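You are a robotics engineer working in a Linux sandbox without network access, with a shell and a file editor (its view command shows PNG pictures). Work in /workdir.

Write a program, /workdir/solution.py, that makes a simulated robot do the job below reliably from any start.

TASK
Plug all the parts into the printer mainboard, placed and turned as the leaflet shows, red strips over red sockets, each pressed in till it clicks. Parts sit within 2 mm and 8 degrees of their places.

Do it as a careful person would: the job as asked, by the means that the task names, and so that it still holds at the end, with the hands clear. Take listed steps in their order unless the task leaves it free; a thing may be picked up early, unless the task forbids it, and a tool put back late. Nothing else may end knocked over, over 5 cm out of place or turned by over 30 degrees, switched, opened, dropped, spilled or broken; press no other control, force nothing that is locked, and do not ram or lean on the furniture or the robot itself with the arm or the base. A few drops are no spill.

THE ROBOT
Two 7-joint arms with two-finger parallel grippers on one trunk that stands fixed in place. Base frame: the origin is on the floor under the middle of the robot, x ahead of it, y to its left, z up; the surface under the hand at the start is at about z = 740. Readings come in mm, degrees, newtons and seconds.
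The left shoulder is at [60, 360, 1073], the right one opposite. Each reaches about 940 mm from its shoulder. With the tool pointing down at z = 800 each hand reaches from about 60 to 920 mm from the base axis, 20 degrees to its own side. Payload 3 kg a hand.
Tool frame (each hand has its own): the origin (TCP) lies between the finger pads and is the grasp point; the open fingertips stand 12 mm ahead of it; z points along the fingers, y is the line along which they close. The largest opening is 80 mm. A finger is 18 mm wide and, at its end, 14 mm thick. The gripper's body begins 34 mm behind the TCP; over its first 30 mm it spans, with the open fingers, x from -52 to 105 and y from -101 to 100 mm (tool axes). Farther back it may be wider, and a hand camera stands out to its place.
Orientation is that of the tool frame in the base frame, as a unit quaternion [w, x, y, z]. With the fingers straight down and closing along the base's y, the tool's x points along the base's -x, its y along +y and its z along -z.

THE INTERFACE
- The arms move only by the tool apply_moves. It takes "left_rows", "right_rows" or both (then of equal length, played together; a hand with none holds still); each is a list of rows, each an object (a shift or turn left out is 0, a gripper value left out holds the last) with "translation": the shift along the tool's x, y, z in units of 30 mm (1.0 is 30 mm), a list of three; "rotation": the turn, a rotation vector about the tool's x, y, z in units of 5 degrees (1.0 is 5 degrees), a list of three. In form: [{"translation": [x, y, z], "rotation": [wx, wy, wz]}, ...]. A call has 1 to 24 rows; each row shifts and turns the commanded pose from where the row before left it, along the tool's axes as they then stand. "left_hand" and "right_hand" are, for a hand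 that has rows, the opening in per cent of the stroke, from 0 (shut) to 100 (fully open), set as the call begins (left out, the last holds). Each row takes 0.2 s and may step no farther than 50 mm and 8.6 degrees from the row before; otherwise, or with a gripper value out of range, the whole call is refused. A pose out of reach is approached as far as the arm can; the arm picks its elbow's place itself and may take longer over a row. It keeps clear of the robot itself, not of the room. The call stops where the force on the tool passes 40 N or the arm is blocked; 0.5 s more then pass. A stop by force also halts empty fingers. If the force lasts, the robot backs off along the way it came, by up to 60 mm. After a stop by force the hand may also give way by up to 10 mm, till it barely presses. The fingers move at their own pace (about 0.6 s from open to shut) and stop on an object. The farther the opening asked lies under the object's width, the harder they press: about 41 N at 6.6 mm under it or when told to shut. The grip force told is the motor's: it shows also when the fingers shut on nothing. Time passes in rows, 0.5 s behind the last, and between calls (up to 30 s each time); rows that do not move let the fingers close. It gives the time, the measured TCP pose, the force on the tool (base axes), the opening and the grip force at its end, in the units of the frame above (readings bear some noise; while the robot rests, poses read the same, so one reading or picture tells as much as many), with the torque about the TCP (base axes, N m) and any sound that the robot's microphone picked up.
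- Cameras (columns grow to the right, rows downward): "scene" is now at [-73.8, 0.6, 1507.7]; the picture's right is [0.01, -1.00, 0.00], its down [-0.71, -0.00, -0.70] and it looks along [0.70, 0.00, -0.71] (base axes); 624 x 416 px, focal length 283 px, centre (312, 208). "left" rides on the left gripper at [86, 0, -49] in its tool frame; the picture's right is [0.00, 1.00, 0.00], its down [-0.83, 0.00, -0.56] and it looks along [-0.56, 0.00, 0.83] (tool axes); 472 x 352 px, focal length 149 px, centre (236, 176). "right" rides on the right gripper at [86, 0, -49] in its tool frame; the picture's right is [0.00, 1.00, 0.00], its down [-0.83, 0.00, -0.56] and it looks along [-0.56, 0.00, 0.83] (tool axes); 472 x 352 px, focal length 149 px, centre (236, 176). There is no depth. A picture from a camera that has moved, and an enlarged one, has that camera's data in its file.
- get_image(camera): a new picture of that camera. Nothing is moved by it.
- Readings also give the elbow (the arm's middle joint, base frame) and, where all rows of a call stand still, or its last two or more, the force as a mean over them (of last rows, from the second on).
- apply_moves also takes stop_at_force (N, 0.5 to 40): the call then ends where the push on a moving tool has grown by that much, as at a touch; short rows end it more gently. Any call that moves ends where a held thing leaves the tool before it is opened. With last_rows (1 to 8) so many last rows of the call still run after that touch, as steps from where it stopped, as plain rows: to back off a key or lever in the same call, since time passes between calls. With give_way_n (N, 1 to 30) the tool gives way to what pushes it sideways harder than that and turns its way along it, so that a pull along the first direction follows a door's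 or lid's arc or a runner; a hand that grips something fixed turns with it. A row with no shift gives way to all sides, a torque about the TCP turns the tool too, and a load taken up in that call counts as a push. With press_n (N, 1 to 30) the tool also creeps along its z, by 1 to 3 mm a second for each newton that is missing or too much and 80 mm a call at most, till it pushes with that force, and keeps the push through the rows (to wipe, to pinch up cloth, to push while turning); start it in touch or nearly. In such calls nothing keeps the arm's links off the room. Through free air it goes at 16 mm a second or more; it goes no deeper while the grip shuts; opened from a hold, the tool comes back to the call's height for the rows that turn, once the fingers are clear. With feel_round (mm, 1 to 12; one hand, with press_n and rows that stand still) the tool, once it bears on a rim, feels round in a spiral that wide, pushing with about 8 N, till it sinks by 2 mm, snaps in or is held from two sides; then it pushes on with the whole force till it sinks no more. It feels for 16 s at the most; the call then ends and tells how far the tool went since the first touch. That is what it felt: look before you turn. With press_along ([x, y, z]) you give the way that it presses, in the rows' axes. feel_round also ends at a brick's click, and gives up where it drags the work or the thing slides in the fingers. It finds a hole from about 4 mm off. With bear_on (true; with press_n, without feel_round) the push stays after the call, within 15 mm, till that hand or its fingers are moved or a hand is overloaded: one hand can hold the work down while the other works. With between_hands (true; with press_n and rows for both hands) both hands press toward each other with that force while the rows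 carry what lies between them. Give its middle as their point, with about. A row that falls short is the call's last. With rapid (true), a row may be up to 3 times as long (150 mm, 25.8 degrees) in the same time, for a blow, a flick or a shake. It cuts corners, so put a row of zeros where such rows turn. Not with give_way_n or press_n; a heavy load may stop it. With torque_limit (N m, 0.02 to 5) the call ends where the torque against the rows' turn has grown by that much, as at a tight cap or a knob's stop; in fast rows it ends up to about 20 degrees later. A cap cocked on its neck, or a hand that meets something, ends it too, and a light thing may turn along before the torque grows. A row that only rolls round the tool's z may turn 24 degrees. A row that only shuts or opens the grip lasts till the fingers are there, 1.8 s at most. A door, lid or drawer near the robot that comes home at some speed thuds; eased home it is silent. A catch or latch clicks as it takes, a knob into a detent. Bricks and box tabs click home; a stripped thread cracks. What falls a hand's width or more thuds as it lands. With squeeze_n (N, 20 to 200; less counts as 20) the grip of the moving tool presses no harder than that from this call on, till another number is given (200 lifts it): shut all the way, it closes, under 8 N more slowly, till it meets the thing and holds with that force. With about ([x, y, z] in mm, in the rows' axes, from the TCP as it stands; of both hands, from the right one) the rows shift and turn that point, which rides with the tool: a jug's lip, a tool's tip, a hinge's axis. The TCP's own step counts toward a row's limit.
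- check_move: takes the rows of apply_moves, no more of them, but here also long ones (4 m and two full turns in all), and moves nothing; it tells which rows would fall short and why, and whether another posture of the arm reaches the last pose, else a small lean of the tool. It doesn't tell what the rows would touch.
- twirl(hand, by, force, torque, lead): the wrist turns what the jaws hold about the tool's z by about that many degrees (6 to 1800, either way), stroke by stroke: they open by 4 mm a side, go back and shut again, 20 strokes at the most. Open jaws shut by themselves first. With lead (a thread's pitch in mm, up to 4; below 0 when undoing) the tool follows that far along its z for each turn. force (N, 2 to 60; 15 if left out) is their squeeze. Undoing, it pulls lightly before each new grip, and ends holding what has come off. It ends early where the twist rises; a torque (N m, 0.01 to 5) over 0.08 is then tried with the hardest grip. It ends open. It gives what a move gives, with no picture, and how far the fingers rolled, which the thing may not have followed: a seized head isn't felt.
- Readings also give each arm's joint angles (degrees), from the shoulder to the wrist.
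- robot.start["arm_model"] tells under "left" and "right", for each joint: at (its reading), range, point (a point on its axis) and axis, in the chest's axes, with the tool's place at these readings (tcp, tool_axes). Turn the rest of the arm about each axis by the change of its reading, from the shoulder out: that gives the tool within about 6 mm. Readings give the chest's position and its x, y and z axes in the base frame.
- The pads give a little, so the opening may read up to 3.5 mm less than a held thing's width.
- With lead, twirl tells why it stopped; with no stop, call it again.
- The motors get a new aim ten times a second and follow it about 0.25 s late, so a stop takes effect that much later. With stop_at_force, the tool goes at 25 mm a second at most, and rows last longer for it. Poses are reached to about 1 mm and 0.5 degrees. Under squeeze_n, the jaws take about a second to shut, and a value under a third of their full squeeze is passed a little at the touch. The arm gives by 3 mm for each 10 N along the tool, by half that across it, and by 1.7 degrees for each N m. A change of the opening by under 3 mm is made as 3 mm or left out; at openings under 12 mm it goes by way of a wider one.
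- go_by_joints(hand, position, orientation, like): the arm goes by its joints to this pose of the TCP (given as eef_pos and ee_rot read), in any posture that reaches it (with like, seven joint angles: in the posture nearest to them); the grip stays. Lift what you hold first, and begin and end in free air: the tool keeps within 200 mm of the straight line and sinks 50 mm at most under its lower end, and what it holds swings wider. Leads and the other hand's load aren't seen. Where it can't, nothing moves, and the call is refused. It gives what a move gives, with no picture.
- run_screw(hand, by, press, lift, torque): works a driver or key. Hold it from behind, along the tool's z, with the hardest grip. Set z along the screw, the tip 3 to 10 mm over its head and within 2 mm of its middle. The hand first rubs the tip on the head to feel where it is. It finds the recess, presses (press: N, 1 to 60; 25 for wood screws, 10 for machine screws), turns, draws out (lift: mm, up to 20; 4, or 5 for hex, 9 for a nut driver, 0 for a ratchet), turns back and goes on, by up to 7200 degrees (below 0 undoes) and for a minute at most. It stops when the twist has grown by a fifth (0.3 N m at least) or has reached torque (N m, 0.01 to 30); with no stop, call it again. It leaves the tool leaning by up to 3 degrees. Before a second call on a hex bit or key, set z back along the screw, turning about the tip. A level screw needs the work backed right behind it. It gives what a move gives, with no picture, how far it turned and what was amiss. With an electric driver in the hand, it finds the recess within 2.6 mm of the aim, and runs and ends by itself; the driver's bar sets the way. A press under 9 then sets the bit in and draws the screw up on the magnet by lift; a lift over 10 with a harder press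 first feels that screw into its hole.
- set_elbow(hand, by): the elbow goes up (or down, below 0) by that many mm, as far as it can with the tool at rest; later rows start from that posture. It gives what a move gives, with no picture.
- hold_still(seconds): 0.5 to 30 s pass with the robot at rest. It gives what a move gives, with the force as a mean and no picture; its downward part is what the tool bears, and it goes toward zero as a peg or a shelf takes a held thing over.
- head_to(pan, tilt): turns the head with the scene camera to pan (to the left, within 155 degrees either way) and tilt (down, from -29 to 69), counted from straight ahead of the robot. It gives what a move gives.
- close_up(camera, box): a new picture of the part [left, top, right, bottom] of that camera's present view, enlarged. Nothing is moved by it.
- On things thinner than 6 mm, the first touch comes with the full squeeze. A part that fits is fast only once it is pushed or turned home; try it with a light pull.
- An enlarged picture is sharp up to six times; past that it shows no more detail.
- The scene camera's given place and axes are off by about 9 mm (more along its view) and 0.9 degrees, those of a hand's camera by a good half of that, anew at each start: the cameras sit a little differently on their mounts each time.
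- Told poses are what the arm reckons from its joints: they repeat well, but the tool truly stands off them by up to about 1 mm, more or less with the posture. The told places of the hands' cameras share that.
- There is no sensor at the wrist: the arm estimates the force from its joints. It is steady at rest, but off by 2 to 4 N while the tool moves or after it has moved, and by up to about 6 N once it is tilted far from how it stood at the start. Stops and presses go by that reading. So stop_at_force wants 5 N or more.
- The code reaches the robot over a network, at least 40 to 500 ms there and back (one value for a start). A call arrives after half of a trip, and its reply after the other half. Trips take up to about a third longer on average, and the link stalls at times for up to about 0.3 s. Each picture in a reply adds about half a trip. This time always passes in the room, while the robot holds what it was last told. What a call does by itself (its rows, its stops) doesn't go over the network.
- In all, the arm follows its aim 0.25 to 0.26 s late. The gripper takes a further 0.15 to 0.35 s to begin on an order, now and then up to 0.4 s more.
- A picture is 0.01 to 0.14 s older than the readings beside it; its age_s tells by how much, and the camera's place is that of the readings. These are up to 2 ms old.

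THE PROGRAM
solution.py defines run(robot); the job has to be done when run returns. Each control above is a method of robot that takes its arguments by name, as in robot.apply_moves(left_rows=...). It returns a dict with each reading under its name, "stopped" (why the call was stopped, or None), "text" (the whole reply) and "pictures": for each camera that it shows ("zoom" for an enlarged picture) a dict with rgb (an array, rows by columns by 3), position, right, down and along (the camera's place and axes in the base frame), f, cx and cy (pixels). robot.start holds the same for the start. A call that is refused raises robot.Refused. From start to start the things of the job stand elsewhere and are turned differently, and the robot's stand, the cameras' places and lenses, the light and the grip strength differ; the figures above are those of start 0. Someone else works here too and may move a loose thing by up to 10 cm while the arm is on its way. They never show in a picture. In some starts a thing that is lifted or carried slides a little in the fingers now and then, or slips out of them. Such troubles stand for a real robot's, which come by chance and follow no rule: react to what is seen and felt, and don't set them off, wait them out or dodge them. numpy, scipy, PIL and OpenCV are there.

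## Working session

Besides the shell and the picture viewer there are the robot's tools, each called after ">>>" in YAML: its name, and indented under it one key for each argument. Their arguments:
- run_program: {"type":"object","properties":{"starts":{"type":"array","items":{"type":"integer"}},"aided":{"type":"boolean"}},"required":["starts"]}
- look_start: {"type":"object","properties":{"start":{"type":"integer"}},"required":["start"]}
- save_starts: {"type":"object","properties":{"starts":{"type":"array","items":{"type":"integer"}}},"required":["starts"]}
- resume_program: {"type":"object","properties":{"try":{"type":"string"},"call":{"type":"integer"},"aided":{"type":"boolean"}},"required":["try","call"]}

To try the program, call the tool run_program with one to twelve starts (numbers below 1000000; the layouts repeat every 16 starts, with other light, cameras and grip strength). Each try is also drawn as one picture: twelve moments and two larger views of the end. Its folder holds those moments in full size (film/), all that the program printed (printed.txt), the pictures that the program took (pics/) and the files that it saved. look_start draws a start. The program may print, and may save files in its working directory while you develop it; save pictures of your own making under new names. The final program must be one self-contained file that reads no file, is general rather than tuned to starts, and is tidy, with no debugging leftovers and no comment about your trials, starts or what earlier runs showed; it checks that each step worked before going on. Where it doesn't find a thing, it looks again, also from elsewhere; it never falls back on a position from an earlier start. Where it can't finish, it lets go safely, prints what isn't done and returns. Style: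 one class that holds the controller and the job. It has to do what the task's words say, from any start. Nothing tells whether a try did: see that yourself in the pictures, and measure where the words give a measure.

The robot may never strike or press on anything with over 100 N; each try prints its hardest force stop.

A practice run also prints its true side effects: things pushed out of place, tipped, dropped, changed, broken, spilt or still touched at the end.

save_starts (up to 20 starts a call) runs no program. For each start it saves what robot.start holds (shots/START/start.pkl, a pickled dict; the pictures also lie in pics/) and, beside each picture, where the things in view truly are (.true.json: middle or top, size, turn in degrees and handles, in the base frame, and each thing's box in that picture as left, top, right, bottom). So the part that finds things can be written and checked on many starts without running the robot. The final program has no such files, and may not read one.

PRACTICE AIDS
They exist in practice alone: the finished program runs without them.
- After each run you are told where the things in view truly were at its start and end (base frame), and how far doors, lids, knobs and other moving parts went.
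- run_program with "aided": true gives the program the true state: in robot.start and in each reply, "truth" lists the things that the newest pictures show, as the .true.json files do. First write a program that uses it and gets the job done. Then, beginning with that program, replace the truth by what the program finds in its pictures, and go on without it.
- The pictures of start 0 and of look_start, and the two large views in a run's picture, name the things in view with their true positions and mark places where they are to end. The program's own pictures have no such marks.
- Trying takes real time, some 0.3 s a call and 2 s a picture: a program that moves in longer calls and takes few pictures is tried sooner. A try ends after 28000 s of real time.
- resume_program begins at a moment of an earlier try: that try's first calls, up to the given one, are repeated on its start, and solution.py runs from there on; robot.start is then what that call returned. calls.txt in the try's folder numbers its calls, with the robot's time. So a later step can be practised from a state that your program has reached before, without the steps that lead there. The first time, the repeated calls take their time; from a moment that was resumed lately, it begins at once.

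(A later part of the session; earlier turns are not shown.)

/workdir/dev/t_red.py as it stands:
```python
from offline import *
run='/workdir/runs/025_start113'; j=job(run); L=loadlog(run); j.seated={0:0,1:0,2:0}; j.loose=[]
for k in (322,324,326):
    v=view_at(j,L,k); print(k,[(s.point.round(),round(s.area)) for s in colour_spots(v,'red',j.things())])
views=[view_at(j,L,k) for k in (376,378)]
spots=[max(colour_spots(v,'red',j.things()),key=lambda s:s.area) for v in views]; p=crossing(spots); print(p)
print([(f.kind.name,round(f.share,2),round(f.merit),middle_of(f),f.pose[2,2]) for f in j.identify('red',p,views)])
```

```bash
cd /workdir/dev && sed -i 's/(322,324,326)/(321,323,325)/; s/(376,378)/(375,377)/' t_red.py && python3 t_red.py 2>&1 | tail; cat a_geom.py c_match.py
```

```text
321 [(array([ 642., -373.,  750.]), 61)]
323 [(array([ 694., -313.,  750.]), 65)]
325 [(array([718.,  90., 750.]), 42)]
[ 695.43 -315.45  754.5 ]
[('stepper driver', np.float64(0.69), 243, array([ 693.68, -309.3 ,  751.04]), np.float64(-0.9999844129766892)), ('red fuse', np.float64(0.23), 11, array([ 694.86, -313.34,  753.52]), np.float64(-0.7939076616979449))]
"""Plugs the loose parts into the printer mainboard in the leaflet's order.

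Lengths are in mm and angles in degrees; a pose is a 4x4 matrix.
"""
import itertools
from types import SimpleNamespace as Record

import cv2
import numpy as np
from scipy.ndimage import gaussian_filter1d
from scipy.spatial import ConvexHull
from scipy.spatial.transform import Rotation

# ---------------------------------------------------------------- poses


def pose(at=(0, 0, 0), axes=None):
    T = np.eye(4)
    T[:3, 3] = at
    if axes is not None:
        T[:3, :3] = axes
    return T


def turn(x=0.0, y=0.0, z=0.0):
    """The pose that only turns, by this rotation vector."""
    return pose(axes=cv2.Rodrigues(np.radians([x, y, z], dtype=float))[0])


def shift(x=0.0, y=0.0, z=0.0):
    return pose((x, y, z))


def inverse(T):
    return pose(-T[:3, :3].T @ T[:3, 3], T[:3, :3].T)


def apply(T, points):
    return np.asarray(points) @ T[:3, :3].T + T[:3, 3]


def rotvec(T):
    return Rotation.from_matrix(T[:3, :3]).as_rotvec(degrees=True)


def norm(v):
    return np.linalg.norm(v, axis=-1)


def unit(v):
    return np.asarray(v) / norm(v)[..., None]


def apart(A, B):
    """Distance and angle between two poses."""
    return norm(A[:3, 3] - B[:3, 3]), norm(rotvec(inverse(A) @ B))


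def close(A, B, distance, angle):
    return np.all(np.array(apart(A, B)) < [distance, angle])


def between(A, B, share):
    """The pose that lies this share of the straight way from A to B."""
    axes = A[:3, :3] @ turn(*share * rotvec(inverse(A) @ B))[:3, :3]
    return pose(A[:3, 3] + share * (B[:3, 3] - A[:3, 3]), axes)


def heading(v):
    return np.degrees(np.arctan2(v[1], v[0]))


def wrap(angle):
    return (angle + 180) % 360 - 180


# ---------------------------------------------------------------- shapes


def box(x, y, z, bevel=0.0):
    """Corners of a box. A span is (low, high), or a width centred on zero."""
    spans = np.array([(-s / 2, s / 2) if np.isscalar(s) else s for s in (x, y, z)], float)
    corners = np.array(list(itertools.product(*spans)))
    if not bevel:
        return corners
    inward = bevel * np.sign(spans.mean(1) - corners)
    return np.vstack([corners + inward * (1 - np.eye(3)[k]) for k in range(3)])


def make_shape(solids, doubt=0.6):
    """A rigid thing made of convex solids, given as (colour, corners) pairs.

    doubt is how much it counts against a pose where a picture doesn't show those colours.
    """
    planes, colours, edges, ranges, clouds = [], [], [], [], []
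    corner_count = 0
    for colour, corners in solids:
        hull = ConvexHull(corners)
        _, first, face = np.unique(hull.equations.round(4) + 0.0, axis=0, return_index=True, return_inverse=True)
        face = face.ravel() + len(planes)
        for k, (triangle, neighbours) in enumerate(zip(hull.simplices + corner_count, hull.neighbors)):
            edges += [(triangle[i - 1], triangle[i - 2], face[k], face[n])
                      for i, n in enumerate(neighbours) if face[k] < face[n]]
        ranges.append(slice(len(planes), len(planes) + len(first)))
        planes += list(hull.equations[first])
        colours += [colour] * len(first)
        clouds.append(np.asarray(corners, float))
        corner_count += len(corners)
    planes = np.array(planes)
    keys = [f"{colour} {normal.round(1) + 0.0}" for colour, normal in zip(colours, planes[:, :3])]
    return Record(planes=planes, colours=np.array(colours), edges=np.array(edges), ranges=ranges, clouds=clouds,
                  corners=np.vstack(clouds), starts=np.cumsum([0] + [len(c) for c in clouds[:-1]]),
                  shades=np.unique(keys, return_inverse=True)[1], doubt=doubt)


def point_cloud(solids, spacing):
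    """Points that cover the faces and edges of convex solids."""
    points = []
    for _, corners in solids:
        hull = ConvexHull(corners)
        for a, b in corners[np.unique(np.sort(hull.simplices[:, [0, 1, 1, 2, 2, 0]].reshape(-1, 2)), axis=0)]:
            points.append(np.linspace(a, b, 2 + int(norm(b - a) / spacing)))
        for plane in np.unique(hull.equations.round(4) + 0.0, axis=0):
            axes = np.linalg.svd(plane[None, :3])[2][1:]
            flat = corners @ axes.T
            grid = np.stack(np.meshgrid(*map(np.arange, flat.min(0), flat.max(0), [spacing] * 2)), -1).reshape(-1, 2)
            grid = grid @ axes - plane[3] * plane[:3]
            points.append(grid[(grid @ hull.equations[:, :3].T + hull.equations[:, 3] < 0.05).all(1)])
    points = np.vstack(points)
    return points[np.unique(np.round(points / [spacing, spacing, spacing / 2] / 0.7), axis=0, return_index=True)[1]]
from a_geom import *
# ---------------------------------------------------------------- fitting shapes to pictures

BACKGROUND, HIDDEN = -1, -2


def make_view(picture, camera, board=None):
    """A picture with its lens, its camera's pose and, if known, the board's."""
    lens = np.array([[picture["f"], 0, picture["cx"] - 0.5], [0, picture["f"], picture["cy"] - 0.5], [0, 0, 1]])
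    return Record(rgb=picture["rgb"].astype(np.float32), lens=lens, camera=camera, board=board, cache={})


def told_camera(picture):
    axes = np.array([picture["right"], picture["down"], picture["along"]], float).T
    return pose(picture["position"], Rotation.from_matrix(axes).as_matrix())


def project(view, points):
    q = apply(inverse(view.camera), points) @ view.lens.T
    return q[..., :2] / np.maximum(q[..., 2:], 1e-3)


def sight(view, pixels):
    """Directions of the lines of sight through these pixels."""
    pixels = np.asarray(pixels, float)
    rays = np.concatenate([pixels, np.ones_like(pixels[..., :1])], -1) @ np.linalg.inv(view.lens).T
    return unit(rays @ view.camera[:3, :3].T)


def on_level(view, pixels, z):
    """Where the lines of sight through these pixels reach the height z."""
    rays, eye = sight(view, pixels), view.camera[:3, 3]
    return eye + rays * ((z - eye[2]) / np.minimum(rays[..., 2:], -1e-3))


def in_picture(view, pixels, border=0.0):
    return np.all((pixels >= border) & (pixels <= np.array(view.rgb.shape[1::-1]) - 1 - border), -1)


def cast(shape, T, view, pixels):
    """For each pixel the shape's nearest face, or BACKGROUND, and its inverse depth."""
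    to_camera = inverse(view.camera) @ T
    normals = shape.planes[:, :3] @ to_camera[:3, :3].T
    height = shape.planes[:, 3] - normals @ to_camera[:3, 3]
    ramps = -normals @ np.linalg.inv(view.lens) / np.where(np.abs(height) < 1e-9, 1e-9, height)[:, None]
    outline = project(view, apply(T, shape.corners))
    lows, highs = np.minimum.reduceat(outline, shape.starts), np.maximum.reduceat(outline, shape.starts)
    face, nearness = np.full(len(pixels), BACKGROUND), np.zeros(len(pixels))
    u, v = np.ascontiguousarray(pixels.T)
    if not len(pixels):
        return face, nearness
    for k in np.flatnonzero(np.all((highs > pixels.min(0)) & (lows < pixels.max(0)), 1)):
        faces = shape.ranges[k]
        front = height[faces] > 0
        inside = np.flatnonzero((u > lows[k, 0]) & (u < highs[k, 0]) & (v > lows[k, 1]) & (v < highs[k, 1]))
        if not len(inside) or not front.any():
            continue
        w = ramps[faces, :1] * u[inside] + ramps[faces, 1:2] * v[inside] + ramps[faces, 2:]
        enter = w[front].min(0)
        hit = (enter > w[~front].max(0)) & (enter > nearness[inside])
        face[inside[hit]] = faces.start + np.flatnonzero(front)[w[front][:, hit].argmin(0)]
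        nearness[inside[hit]] = enter[hit]
    return face, nearness


def seen_faces(shape, T, view, pixels, others=()):
    """The face that shows at each pixel; HIDDEN where one of the other things is in front."""
    flat = pixels.reshape(-1, 2)
    face, nearness = cast(shape, T, view, flat)
    for other, place in others:
        cover = cast(other, place, view, flat)[1]
        face[(face >= 0) & (cover > nearness)] = HIDDEN
    return face.reshape(pixels.shape[:-1])


def edge_samples(shape, T, view, spacing, others):
    """Points on the shape's visible edges, with their pixels and the edges' normals in the picture."""
    eye = apply(inverse(T), view.camera[:3, 3])
    front = shape.planes[:, :3] @ eye + shape.planes[:, 3] > 0
    edges = shape.edges[front[shape.edges[:, 2]] | front[shape.edges[:, 3]]]
    ends = project(view, apply(T, shape.corners))[edges[:, :2]]
    length = norm(ends[:, 1] - ends[:, 0])
    counts = np.minimum(np.floor(length / spacing + 0.2), 60).astype(int)
    which = np.repeat(np.arange(len(edges)), counts)
    share = (np.arange(len(which)) - np.repeat(np.cumsum(counts) - counts, counts) + 0.5) / counts[which]
    edges, run = edges[which], unit(ends[which, 1] - ends[which, 0])
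    points = shape.corners[edges[:, 0]] * (1 - share[:, None]) + shape.corners[edges[:, 1]] * share[:, None]
    pixels, normals = project(view, apply(T, points)), run[:, ::-1] * [1, -1]
    keep = np.flatnonzero(in_picture(view, pixels, 6))
    sides = seen_faces(shape, T, view, pixels[keep, None] + normals[keep, None] * [[-0.1], [0.1]], others)
    own = (sides[:, :, None] == edges[keep, None, 2:]).any((1, 2))
    shades = np.where(sides >= 0, shape.shades[sides], sides)
    keep = keep[own & (shades[:, 0] != shades[:, 1]) & (sides != HIDDEN).all(1)]
    spans = (length[which] / counts[which] * norm(points - eye) / view.lens[0, 0])[keep]
    return Record(points=points[keep], pixels=pixels[keep], normals=normals[keep], spans=spans)


def expected_profiles(shape, faces, profiles):
    """Paints lines across the edges: a colour for each kind of face, and local colours for the background."""
    labels = np.where(faces >= 0, shape.shades[faces], faces)
    change = np.ones(labels.shape, bool)
    change[:, 1:] = labels[:, 1:] != labels[:, :-1]
    stretch = np.cumsum(change).reshape(labels.shape) - 1
    borders = change.astype(np.float32)
    borders[:, 0] = 0
    trust = (1e-3 + np.exp(-25 * gaussian_filter1d(borders, 3.0, axis=1, mode="constant"))).ravel()
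    group = np.where(labels >= 0, labels, shape.shades.max() + 1 + stretch).ravel()
    sums = np.stack([np.bincount(group, trust * channel) for channel in profiles.reshape(-1, 3).T], 1)
    colours = sums / np.maximum(np.bincount(group, trust), 1e-9)[:, None]
    return colours[group].reshape(profiles.shape).astype(np.float32)


def match_edges(shape, T, view, scale, others=()):
    """How far each visible edge point lies from its edge in the picture, and how well the two agree."""
    found = edge_samples(shape, T, view, 3 + 2 * scale, others)
    count = len(found.points)
    found.offsets, found.quality, found.contrast = np.zeros((3, count))
    if not count:
        return found
    if scale not in view.cache:
        view.cache[scale] = cv2.GaussianBlur(view.rgb, (0, 0), 0.7 * scale)
    half, reach, step = 9, 9, 0.5 * scale
    along = (np.arange(-half - reach, half + reach) + 0.5) * step
    lines = (found.pixels[:, None] + found.normals[:, None] * along[:, None]).astype(np.float32)
    beside = (found.normals[:, None, ::-1] * [1, -1] * 1.2 * scale).astype(np.float32)
    profiles = sum(cv2.remap(view.cache[scale], lines + k * beside, None, cv2.INTER_LINEAR,
                             borderMode=cv2.BORDER_REPLICATE) for k in (-1, 0, 1)) / 3
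    faces = seen_faces(shape, T, view, lines.astype(float), others)
    painted = expected_profiles(shape, faces, profiles)
    wanted = np.diff(gaussian_filter1d(painted, np.hypot(0.7 * scale, 0.9) / step, axis=1, mode="nearest"), axis=1)
    wanted, slopes = wanted[:, reach:-reach], np.diff(profiles, axis=1)
    window = np.exp(-0.5 * (np.arange(1 - half, half) / 4.0) ** 2).astype(np.float32)
    energy = (wanted ** 2).sum(2) @ window
    shifted = np.lib.stride_tricks.sliding_window_view(slopes, 2 * half - 1, axis=1)
    product = np.einsum("ndct,ntc->nd", shifted, wanted * window[:, None], optimize=True)
    power = np.lib.stride_tricks.sliding_window_view((slopes ** 2).sum(2), 2 * half - 1, axis=1) @ window
    agreement = 2 * product / (energy[:, None] + power + 2.0)
    best = np.argmax(agreement[:, 1:-1] * (1 - 0.3 * (np.arange(1 - reach, reach) / reach) ** 2), 1) + 1
    likeness = product / np.sqrt(power + 0.25 * energy[:, None] + 2.0)
    low, mid, high = (likeness[np.arange(count), best + k] for k in (-1, 0, 1))
    nudge = np.clip(0.5 * (high - low) / np.maximum(2 * mid - low - high, 1e-6), -1, 1)
    found.offsets = (best - reach + nudge) * step
    found.quality = np.clip(agreement[np.arange(count), best], 0, 1)
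    found.contrast = energy / (energy + 25.0) * (faces[:, half + reach - 5:half + reach + 5] != HIDDEN).all(1)
    return found


def edge_jacobian(view, points, normals, centre):
    """Pixels of edge movement for each mm of shift and each degree of turn about the centre."""
    q = apply(inverse(view.camera), points)
    pull = np.c_[normals, -(normals * q[:, :2]).sum(1) / q[:, 2]] * view.lens[0, 0] / q[:, 2:]
    pull = pull @ view.camera[:3, :3].T
    return np.c_[pull, np.radians(np.cross(points - centre, pull))]


def fit(shape, T, views, scales=(4, 4, 2, 2, 1, 1, 1), others=(), prior=None):
    """Moves the shape till its edges lie on those in the views.

    prior is (pose, spread): six spreads, for the shift along and the turn about the base's axes.
    Gives the pose, with the share and the length of the edges that are found in place.
    """
    share = length = 0.0
    for scale in scales:
        matches = [(view, match_edges(shape, T, view, scale, others)) for view in views]
        weights = np.concatenate([m.contrast * m.quality ** 2 for _, m in matches])
        if weights.sum() < 4:
            return Record(pose=T, share=0.0, length=0.0)
        centre = T[:3, 3]
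        J = np.vstack([edge_jacobian(view, apply(T, m.points), m.normals, centre) for view, m in matches]) / scale
        offsets = np.concatenate([m.offsets for _, m in matches]) / scale
        stiffness, pull = np.diag([0.5] * 3 + [0.05] * 3), np.zeros(6)
        if prior is not None:
            belief = np.diag(4.0 / np.square(prior[1]))
            stiffness = stiffness + belief
            pull = belief @ np.r_[prior[0][:3, 3] - centre, rotvec(prior[0] @ inverse(T))]
        step = np.zeros(6)
        for width in (4.0, 2.5, 1.5, 1.0, 0.7, 0.7):
            robust = weights / (1 + ((offsets - J @ step) / width) ** 2) ** 2
            step = np.linalg.solve(J.T @ (J * robust[:, None]) + stiffness, J.T @ (robust * offsets) + pull)
        T = pose(centre + step[:3], turn(*step[3:])[:3, :3] @ T[:3, :3])
        contrast = np.concatenate([m.contrast for _, m in matches])
        placed = contrast * np.concatenate([m.quality for _, m in matches]) * np.exp(-0.5 * (offsets - J @ step) ** 2)
        share = placed.sum() / contrast.sum()
        length = placed @ np.concatenate([m.spans for _, m in matches]) / len(views)
    return Record(pose=T, share=share, length=length)
```

```bash
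cd /workdir/dev && sed -n 135,185p b_models.py; cat e_plan.py; cat build.py
```

```text
        if any(kind is fuse for fuse in FUSES):
            solids += sockets(kind, at, 12, 2.0, ["black holder"])
        else:
            solids += sockets(kind, at, 12, 1.22, colours.get(kind.name, ["red", "black"]))
        if kind is DRIVER:
            solids.append(("grey white", box(12.1, 5.1, (12, 17.4)) + [at[0], 52.5, 0]))
    return make_fixture("mainboard", solids, [("board", box(188.1, 118.1, (0, 12)))], STEPS)


def make_tray(name, holders):
    solids = walls(200, 160, 8.7)
    for kind, at in holders:
        solids += sockets(kind, at, 4, 2.6, ["grey holder"] * 2)
    return make_fixture(name, solids, [("grey floor", box(192.4, 152.4, (0, 4)))], holders)


def make_leaflet():
    def sheet(outline, front, back):
        return apply(shift(z=5) @ turn(x=-30), [(u, y, v) for u, v in outline for y in (front, back)])

    paper = [("grey", sheet(itertools.product((-210, 210), (0, 298)), 0, 8))]
    dark = [[(72, 11), (72, 80), (179, 80), (179, 11)], [(-88, 33), (-70, 87), (37, 65), (18, 11)],
            [(-197, 204), (-183, 242), (-105, 226), (-116, 187)]]
    pale = [[(-200, 28), (-200, 74), (-103, 65), (-118, 10)], [(-70, 100), (-52, 161), (200, 161), (200, 96)],
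            [(-100, 195), (-83, 244), (200, 238), (200, 182)]]
    stand = [("grey", box(420, (0, 193), (0, 3)))]
    leaflet = make_fixture("leaflet", paper + [("dark", sheet(outline, -0.1, 0)) for outline in dark],
                           [("pale", sheet(outline, -0.1, 0)) for outline in pale], spacing=6.0)
    leaflet.cloud = point_cloud(stand + [("", sheet(itertools.product((-212, 212), (0, 301)), -2, 10))], 6.0)
    return leaflet


BOARD, LEAFLET = make_board(), make_leaflet()
DRIVER_TRAY = make_tray("driver tray", [(WIRELESS if (x, y) == (62, -38) else DRIVER, (x, y, 12.4))
                                        for x in (-62, 0, 62) for y in (-38, 38)])
FUSE_TRAY = make_tray("fuse tray", [(TERMINAL, (-62, 45, 14.4)), (TERMINAL, (0, 45, 14.4)), (RELAY, (62, 45, 12.4)),
                                    (FUSES[0], (-62, -40, 13)), (FUSES[1], (-31, 2, 13)), (FUSES[2], (0, -40, 13)),
                                    (CARD, (62, -40, 16))])


def finger_solids(opening):
    """The two fingers as the cameras see them, in the tool's frame."""
    outlines = [("black", [(0, -5.6), (0, 9.75), (9.37, 9.75), (9.37, -5.6)]),
                ("grey", [(9.37, -5.6), (9.37, 9.75), (14.2, 9.75), (14.4, -5.6)]),
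                ("grey", [(8.1, -5.6), (14.4, -5.6), (26.9, -22), (18.6, -22)])]
    return [(colour, np.array([(x, side * (y + opening / 2), z) for x in (-8.9, 8.9) for y, z in outline]))
            for colour, outline in outlines for side in (-1, 1)]
from d_search import *
# ---------------------------------------------------------------- the arms, and ways to take hold

HANDS = ("left", "right")
OTHER = {"left": "right", "right": "left"}
SIDE = {"left": 1, "right": -1}
DOWN = turn(y=180)
MOUNT = pose((86, 0, -49), np.array([[0, 1, 0], [-0.82708, 0, -0.56209], [-0.56209, 0, 0.82708]]).T)
TIP, PAD_BACK, PAD_SIDE = 12.0, -5.6, 8.9
CEILING = TABLE + 48  # nothing but the leaflet stands higher, wherever it may have been moved to
LEANS = (0, -12, 12, -24, 24, -36, 36, -44, 44, -52, 52)
NOWHERE = np.empty((0, 3))
BODY_CLOUD = point_cloud([("", box((-54, -31), 40, (-70, -45))), ("", box((31, 105), 40, (-70, -34))),
                          ("", box(62, 202, (-70, -34)))], 6.0)
FINGER_CLOUD = point_cloud([("", box(2 * PAD_SIDE, span, (-25, TIP))) for span in ((-14.4, -0.1), (0.1, 14.4))], 1.2)


def shoulder(hand):
    return np.array([60.0, 360.0 * SIDE[hand], 1073.0])


def parking(hand):
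    return pose((540, 520 * SIDE[hand], TABLE + 170)) @ turn(z=30 * SIDE[hand]) @ DOWN


def shoulder_distance(point):
    return min(norm((point - shoulder(hand))[:2]) for hand in HANDS)


def posture(hand, T):
    """For the arm with its elbow up: the last joint's roll from mid-range, and the slack to the nearest limit."""
    along, flange = T[:3, 2], T[:3, 3] - 207 * T[:3, 2] - shoulder(hand)
    forearm = radial = unit(flange * [1, 1, 0])
    pitches = []
    for _ in range(5):
        lead = forearm + 0.2 * radial
        out = unit(lead - (lead @ along) * along + 1e-9)
        wrist = flange - 88 * out
        span = norm(wrist)
        fold = np.arccos(min((span ** 2 + 392.8 ** 2 - 326.6 ** 2) / (2 * 392.8 * span), 1))
        pitches.append(np.arcsin(wrist[2] / span) - fold - np.radians(12.1))
        forearm = unit(wrist * [1, 1, 0]) * np.cos(pitches[-1]) + [0, 0, np.sin(pitches[-1])]
    bend, tilt = np.degrees(np.arccos(np.clip([forearm @ along, -along[2]], -1, 1)))
    backward = np.degrees(np.arctan2(along[2], along @ radial) - pitches[0])
    inward = np.degrees(np.arcsin(np.clip(-SIDE[hand] * np.cross(radial, along)[2], -1, 1)))
    roll = wrap(np.degrees(np.arctan2(out @ T[:3, 1], -out @ T[:3, 0])) - 45 * SIDE[hand])
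    return roll, min(712 - span, span - 240, 160 - abs(roll), max(bend - 14, 20 - tilt, 75 - abs(roll)),
                     max(wrap(18 - backward), inward - 30))


def slack(hand, T):
    return posture(hand, T)[1]


def reach(hand, T):
    """The arm's slack at a grasp and on its way in; a hand doesn't go far over to the other's side."""
    return min(slack(hand, T), slack(hand, T @ shift(z=-45)), 260 + SIDE[hand] * T[1, 3])


def nearer_hand(point):
    return "left" if point[1] > 20 else "right"


def line(A, B, step=45.0, roll=0.0):
    """Poses a row apart from A to B, eased at both ends, that on the way roll the last joint by this much."""
    unrolled = B @ turn(z=-roll)

    def at(share):
        return between(A, unrolled, share) @ turn(z=roll * share)

    angle = 4 * max(apart(at(share), at(share + 0.25))[1] for share in (0, 0.375, 0.75))
    count = int(np.ceil(max(apart(A, B)[0] / step, angle / min(8.0, step), 1e-6)))
    strides = np.array([0.5] + [1.0] * (count - 1) + [0.5]) if count > 1 else np.ones(1)
    return [at(share) for share in np.cumsum(strides) / strides.sum()]


def gripper_boxes(width, opening, load=0.0):
    """The room that the gripper takes while it shuts from the opening to the width, and on its way in.

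    Each box is (low x, high x, low y, high y, front z) in the tool's frame; it is mirrored in y and endless backward.
    """
    inner, outer = width / 2, opening / 2
    boxes = [(-9, 9, inner, outer + 14.4, TIP), (-9, 9, inner, outer + 19, PAD_BACK), (-9, 9, inner, outer + 24, -11),
             (-11, 11, inner, outer + 28, -17), (-31, 31, 0, 101, -34), (0, 105, 0, 20, -34), (-53, 0, 0, 20, -44),
             (-52, 52, 0, 52, -70)]
    return boxes + ([(-20, 20, 0, 20, TIP + load)] if load else [])


def headroom(T, boxes, points, margin, floor=TABLE):
    """How far the tool can go on along its z till it meets the floor or one of the points."""
    x, y, z = apply(inverse(T), points).T
    y = np.abs(y)
    lowest = min(T[2, 3] + min(T[2, 0] * x0, T[2, 0] * x1) - abs(T[2, 1]) * y1 + T[2, 2] * front
                 for x0, x1, _, y1, front in boxes)
    room = (lowest - floor) / max(-T[2, 2], 0.2)
    for x0, x1, y0, y1, front in boxes:
        under = (x > x0 - margin) & (x < x1 + margin) & (y > y0 - margin) & (y < y1 + margin)
        room = min(room, z[under].min(initial=np.inf) - front)
    return room


def hovering(T, load=0.0):
    """The pose back along the tool's z from which a hand goes in to this one."""
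    return T @ shift(z=min(headroom(T, gripper_boxes(0, 40, load), NOWHERE, 0, CEILING), -40))


def pinch(local, give=0.9):
    """Of points in the tool's frame: the middle and width of what the pads meet, and the patch that both share.

    give is how much farther the pads may come as the thing turns between them.
    """
    within = local[(np.abs(local[:, 0]) < PAD_SIDE) & (local[:, 2] > PAD_BACK) & (local[:, 2] < TIP)]
    if len(within) < 10:
        return 0.0, 0.0, np.zeros(2)
    low, high = within[:, 1].min(), within[:, 1].max()
    one, two = within[within[:, 1] < low + give][:, ::2], within[within[:, 1] > high - give][:, ::2]
    return (low + high) / 2, high - low, np.minimum(one.max(0), two.max(0)) - np.maximum(one.min(0), two.min(0))


def make_grasp(part, deepest, points, give=0.9):
    """The grasp that comes as near to the deepest one (in the part's frame) as the surroundings let it, if any."""
    local = apply(inverse(deepest), part.kind.cloud)
    passed = local[(np.abs(local[:, 0]) < PAD_SIDE + 1) & (local[:, 2] < TIP + 0.3), 1]
    if not len(passed):
        return None
    deepest, width, best = deepest @ shift(y=(passed.min() + passed.max()) / 2), np.ptp(passed), None
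    for gap, margin in ((4.0, 3.0), (2.5, 1.5), (1.6, 0.7)):
        opening = max(width + 2 * gap, 12.0)
        short = max(0.5 - headroom(part.pose @ deepest, gripper_boxes(width, opening), points, margin), 0)
        if short > 25:
            continue
        T = deepest @ shift(z=-short)
        middle, held, patch = pinch(apply(inverse(T), part.kind.cloud), give)
        merit = np.sqrt(np.prod(np.clip(patch, 0, 7))) + margin
        if patch.min() > 1.2 and patch.max() > 2.5 and abs(middle) < gap - 1 and (best is None or merit > best.merit):
            best = Record(tool=T, opening=opening, width=held, merit=merit, thin=patch[1] < 3)
        if short == 0:
            break
    return best


def gripped(kind, T):
    """Where a part at this pose in the tool's frame may get to as the fingers shut: squared up by them, or not quite."""
    jaws = T[:3, np.argmax(np.abs(T[1, :3]))]
    middle = apply(T, kind.middle)
    square = Rotation.align_vectors([[0, np.sign(jaws[1]), 0]], [jaws])[0].as_rotvec(degrees=True)
    shares = np.linspace(1, 0, 1 + int(norm(square) / 6))
    poses = [shift(*middle) @ turn(*share * square) @ shift(*-middle) @ T for share in shares]
    return [shift(y=-pinch(apply(U, kind.cloud))[0]) @ U for U in poses]


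def top_grips(kind):
    """Tool poses, in the part's frame, that can plug the part in: from its top, shutting along its y."""
    return [shift(z=kind.tips + TIP) @ turn(z=yaw) @ DOWN for yaw in (0, 180)]


def side_grips(kind):
    """Tool poses that hold the part's lower end, with the camera on the pins' side, and leave its top free."""
    corners = [(x, 0, z) for x in (-PAD_SIDE, PAD_SIDE) for z in (PAD_BACK, TIP)]
    for yaw, lean, more in itertools.product((0, 90, 180, 270), (-8, 0, 8, 16, 24, 35, 50, 70, 90), (0, 3, 6)):
        T = turn(z=yaw) @ turn(y=90 - lean) @ shift(z=-4)
        yield shift(z=kind.split + more - apply(T, corners)[:, 2].max()) @ T


def square_grips(part):
    """Tool poses that shut along one of the part's axes, from above."""
    down = -part.pose[2, :3]
    for jaws in np.vstack([np.eye(3), -np.eye(3)]):
        if abs(jaws @ down) < 0.7:
            along = unit(down - (down @ jaws) * jaws)
            T = pose(part.kind.middle, np.c_[np.cross(jaws, along), jaws, along])
            for lean, offset in itertools.product(LEANS, (0, -4, 4, -8, 8, -12, 12)):
                yield T @ turn(y=lean) @ shift(offset, 0, -4)


def skew_grips(part):
    """Tool poses that shut along any level line, from above."""
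    middle = inverse(part.pose) @ pose(apply(part.pose, part.kind.middle))
    for yaw, lean, offset in itertools.product(range(0, 360, 15), (0, -16, 16, -32, 32, -48, 48), (0, -5, 5, -10, 10)):
        yield middle @ turn(z=yaw) @ DOWN @ turn(y=lean) @ shift(offset, 0, -4)


def taking_grasp(kind, held, width, top):
    """The grasp with which the other hand takes a part, held so in fingers this far apart, by its top."""
    level = shift(z=2 * TABLE) @ inverse(held)
    giver = np.vstack([BODY_CLOUD, FINGER_CLOUD + np.sign(FINGER_CLOUD) * [0, width / 2, 0]])
    return make_grasp(Record(kind=kind, pose=level @ held), top, apply(level, giver))


def handover_pose(giver, held, grip, point, failed):
    """The best pose for a hand to hold a part out at the point, for the other to take with this grip; and its slack."""
    taker = held @ grip
    across = unit([0, 0, 1] - taker[:3, 2])
    down = [0, 0, 1] + taker[:3, 2] + 0.02 * np.array([1, 0, 0])
    down = unit(down - (down @ across) * across)
    wanted = np.array([[0, -SIDE[giver], 0], [0, 0, -1], [SIDE[giver], 0, 0]]).T
    level = pose(axes=wanted @ np.array([across, down, np.cross(across, down)]))
    boxes, options = gripper_boxes(20, 30), []
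    for yaw, roll in itertools.product((0, -15, 15, -30, 30), (0, -20, 20, -40, 40)):
        T = turn(z=yaw) @ turn(y=roll) @ level
        T[:3, 3] = point - T[:3, :3] @ held[:3, 3]
        lowest = min(apply(tool, [(x, side * y, z) for x0, x1, _, y, z in boxes for x in (x0, x1) for side in (-1, 1)])[:, 2].min()
                     for tool in (T, T @ taker))
        T[2, 3] += max(TABLE + 60 - lowest, 0)
        spare = min(slack(giver, T), slack(OTHER[giver], T @ taker), slack(OTHER[giver], T @ taker @ shift(z=-40)))
        failures = sum(close(T, U, 40, 25) for U in failed)
        options.append((min(spare, 15) - 0.1 * np.hypot(yaw, roll) - 12 * failures, spare, T))
        if spare > 15 and not failures:
            break
    return max(options, key=lambda option: option[0])[:0:-1]


def sweeps(part, points):
    """Level pushes with one finger or both that get a part into the open and within easy reach.

    Each has the hand's opening, the tool's poses before and after, and a merit: what the part gains,
    less something for a finger that leans, above all over the part, or that pushes with a corner.
    """
    cloud, middle = apply(part.pose, part.kind.cloud[::3]), middle_of(part)
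    low, high = cloud[:, 2].min(), cloud[:, 2].max()
    points = points[points[:, 2] > low + 1]

    def ease(point):
        room = (norm((points - point)[:, :2]) - 0.5 * (points[:, 2] - low)).min(initial=45)
        return room - 1.5 * max(shoulder_distance(point) - 770, 0)

    for course, length in itertools.product(range(0, 360, 30), (20, 40, 70)):
        frame = shift(*middle[:2]) @ turn(z=course)
        own, others = apply(inverse(frame), cloud), apply(inverse(frame), points)
        gain = ease(apply(frame, (length, 0, 0))) - ease(middle)
        lane = np.all((others > [0, own[:, 1].min() + 1, 0]) & (others < own.max(0) + [length, -1, 0]), 1)
        if gain < 4 or lane.any():
            continue
        for opening, yaw, lean in itertools.product((6, 14, 60), range(0, 360, 30), LEANS):
            both, outer = opening == 6, opening / 2 + 14.4
            if both and yaw % 180:
                continue
            T, boxes = turn(z=yaw) @ DOWN @ turn(y=lean), gripper_boxes(opening, opening)
            tip = apply(T, box(2 * PAD_SIDE, (-outer if both else opening / 2, outer), (TIP - 1, TIP)))
            T[:3, 3] = (own[:, 0].min() - 2 - tip[:, 0].max(), -tip[tip[:, 2] < tip[:, 2].min() + 3, 1].mean(),
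                        low + np.clip(0.25 * (high - low), 0.8, 3) - tip[:, 2].min())
            path = [frame @ shift(x) @ T for x in np.linspace(0, length + 2, 2 + length // 15)]
            if headroom(path[0], boxes, cloud, 0.5, 0) > 0 and all(headroom(U, boxes, points, 1.5) > 0 for U in path):
                merit = gain * (1 if both else 0.7 if yaw % 90 == 0 else 0.5) - 30 * T[2, 2] + 25 * min(T[0, 2], 0)
                yield Record(opening=opening, start=path[0], end=path[-1], merit=merit)


def middle_of(part):
    return apply(part.pose, part.kind.middle)


def settled(part, fixtures):
    """The part's pose, put square on the level or into the holder where it is seen to rest."""
    T, kind = part.pose, part.kind
    for thing in fixtures:
        for own, at in thing.kind.holders:
            for home in (thing.pose @ shift(*at) @ turn(z=yaw) for yaw in (0, 180) if own is kind):
                if close(T, home, 3.5, 6):
                    return home
    rest = min(kind.rests, key=lambda rest: norm(rest[2, :3] - T[2, :3]))
    if norm(rest[2, :3] - T[2, :3]) < np.radians(3):
        level = turn(*np.degrees(np.cross(T[:3, :3] @ rest[2, :3], [0, 0, 1])))
        T = shift(*apply(T, kind.middle)) @ level @ shift(*-apply(T, kind.middle)) @ T
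    floors = [TABLE] + [TABLE + thing.kind.floor for thing in fixtures if np.all(
        np.abs(apply(inverse(thing.pose) @ T, kind.middle)[:2]) < thing.kind.half)]
    gap = min(np.array(floors) - apply(T, kind.cloud)[:, 2].min(), key=abs)
    return shift(z=gap if gap > -2 else 0) @ T
"""build.py [final | experiment.py]: concatenates the modules into solution.py (dev: with the logging wrapper)."""
import sys,re,ast
D='/workdir/dev/'; arg=sys.argv[1] if len(sys.argv)>1 else ''
parts=[re.sub(r'^from [a-f]_\w+ import \*\n','',open(D+n+'.py').read(),flags=re.M).strip('\n') for n in('a_geom','b_models','c_match','d_search','e_plan','f_job')]
src='\n\n\n'.join(parts)+'\n'
if arg=='final':
    lines=src.split('\n')
    for node in ast.walk(ast.parse(src)):
        if isinstance(node,ast.Expr) and isinstance(node.value,ast.Call) and getattr(node.value.func,'id','') in('debug','shot','debug_reply'):
            for k in range(node.lineno-1,node.end_lineno): lines[k]=None
    src='\n'.join(l for l in lines if l is not None)
else:
    src+='\n\n'+open(D+'z_debug.py').read()+('\n'+open(arg).read() if arg else '')
compile(src,'solution.py','exec'); open('/workdir/solution.py','w').write(src); print(len(src.split('\n')),'lines')
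```

```bash
cd /workdir && python3 dev/build.py final && (python3 -m pyflakes solution.py 2>&1 | head -20); awk 'length>120{print FILENAME": "FNR": "length}' solution.py | head -40; python3 - <<'EOF'
import ast,collections
src=open('/workdir/solution.py').read(); t=ast.parse(src)
names=collections.Counter(n.id for n in ast.walk(t) if isinstance(n,ast.Name) and isinstance(n.ctx,ast.Load))
attrs=collections.Counter(n.attr for n in ast.walk(t) if isinstance(n,ast.Attribute) and isinstance(n.ctx,ast.Load))
for n in t.body:
    if isinstance(n,ast.FunctionDef) and not names[n.name]: print('unused func',n.name)
    if isinstance(n,ast.Assign):
        for x in ast.walk(n):
            if isinstance(x,ast.Name) and isinstance(x.ctx,ast.Store) and not names[x.id]: print('unused const',x.id)
    if isinstance(n,ast.ClassDef):
        for m in n.body:
            if isinstance(m,ast.FunctionDef) and not attrs[m.name]: print('unused method',m.name)
for f in ast.walk(t):
    if isinstance(f,ast.FunctionDef):
        st={x.id for x in ast.walk(f) if isinstance(x,ast.Name) and isinstance(x.ctx,ast.Store)}|{a.arg for a in f.args.args}|{h.name for h in ast.walk(f) if isinstance(h,ast.ExceptHandler) and h.name}
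        ld={x.id for x in ast.walk(f) if isinstance(x,ast.Name) and isinstance(x.ctx,ast.Load)}
        if st-ld-{'_','self'}: print(f.name,'unused',st-ld-{'_','self'})
kw={k.arg for n in ast.walk(t) if isinstance(n,ast.Call) and getattr(n.func,'id','')=='Record' for k in n.keywords}|{n.attr for n in ast.walk(t) if isinstance(n,ast.Attribute) and isinstance(n.ctx,ast.Store)}
print('unused fields',[k for k in kw if k and not attrs[k]])
EOF
```

```text
2011 lines
python3.13: No module named pyflakes
solution.py: 167: 121
solution.py: 230: 121
solution.py: 747: 121
solution.py: 801: 127
solution.py: 965: 121
solution.py: 1024: 131
solution.py: 1187: 121
solution.py: 1324: 122
solution.py: 1326: 123
solution.py: 1348: 133
solution.py: 1452: 123
solution.py: 1465: 121
solution.py: 1466: 122
solution.py: 1547: 121
solution.py: 1601: 121
solution.py: 1658: 126
solution.py: 1793: 121
solution.py: 2001: 124
unused method __init__
surface unused {'row'}
patches unused {'count'}
attempt unused {'setback'}
unused fields []
```

```bash
cd /workdir && awk 'length>120{print FNR": "$0}' solution.py
```

```text
167:         solids += [("metal mark", np.array(ring) + [x, 0, 0]), ("black mark", box(3.2, 4.8, (16.15, 16.25)) + [x, 0, 0])]
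230: STEPS += [(WIRELESS, (68, -26, 20.2)), (RELAY, (-2, -6, 19.8)), (TERMINAL, (-75, 34, 21.8)), (TERMINAL, (-75, -2, 21.8))]
747:     return better_way(best_of(rate(kind, found.pose, views, (2, 2, 1, 1), others) for found in rough[:3]), views, others)
801:             spots.append(Record(colour=colour, point=point, area=area, eye=view.camera[:3, 3], ray=sight(view, patch.mean(0))))
965:     """Where a part at this pose in the tool's frame may get to as the fingers shut: squared up by them, or not quite."""
1024:         lowest = min(apply(tool, [(x, side * y, z) for x0, x1, _, y, z in boxes for x in (x0, x1) for side in (-1, 1)])[:, 2].min()
1187:             arguments = {f"{hand}_hand": float(np.clip(width / 0.8, 0, 100)) for hand, width in (openings or {}).items()}
1324:         picture = self.robot.close_up(camera=hand, box=[float(v) for v in (left, top, right, bottom)])["pictures"]["zoom"]
1326:         view = make_view(picture, tool @ self.mount[hand], self.fixtures[BOARD.name].pose if self.fixtures_known else None)
1348:         return pose((*(shoulder(hand) + 480 * unit((point - shoulder(hand)) * [1, 1, 0]))[:2], TABLE + 300)) @ turn(z=azimuth) @ DOWN
1452:                 point = np.array([x, y + (table.left + table.right) / 2, TABLE]) + np.array([40, 60, 0]) * self.variation()
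1465:                 guesses += [thing.pose @ shift(*at) @ turn(z=yaw) for thing in self.fixtures.values() for yaw in (0, 180)
1466:                             for own, at in thing.kind.holders if own is kind and norm(apply(thing.pose, at) - point) < 22]
1547:         A thin part shows its own hand no more than an edge, and the fingers hide too much of the card to tell its faces.
1601:                     found.append(Record(**{**vars(grasp), "hand": hand, "part": part, "merit": merit, "interim": False}))
1658:         spots = [np.array([max(self.table.near + 150, 400) + x, y, TABLE]) for x in (0, 40, 80) for y in range(-300, 301, 50)]
1793:         others = self.covers([own], board.pose[:3, 3], board) + [(part.kind.shape, part.pose) for part in self.carried()]
2001:             missing = [kind.name for step, (kind, _) in enumerate(STEPS) if step not in self.seated or step in self.doubted]
```

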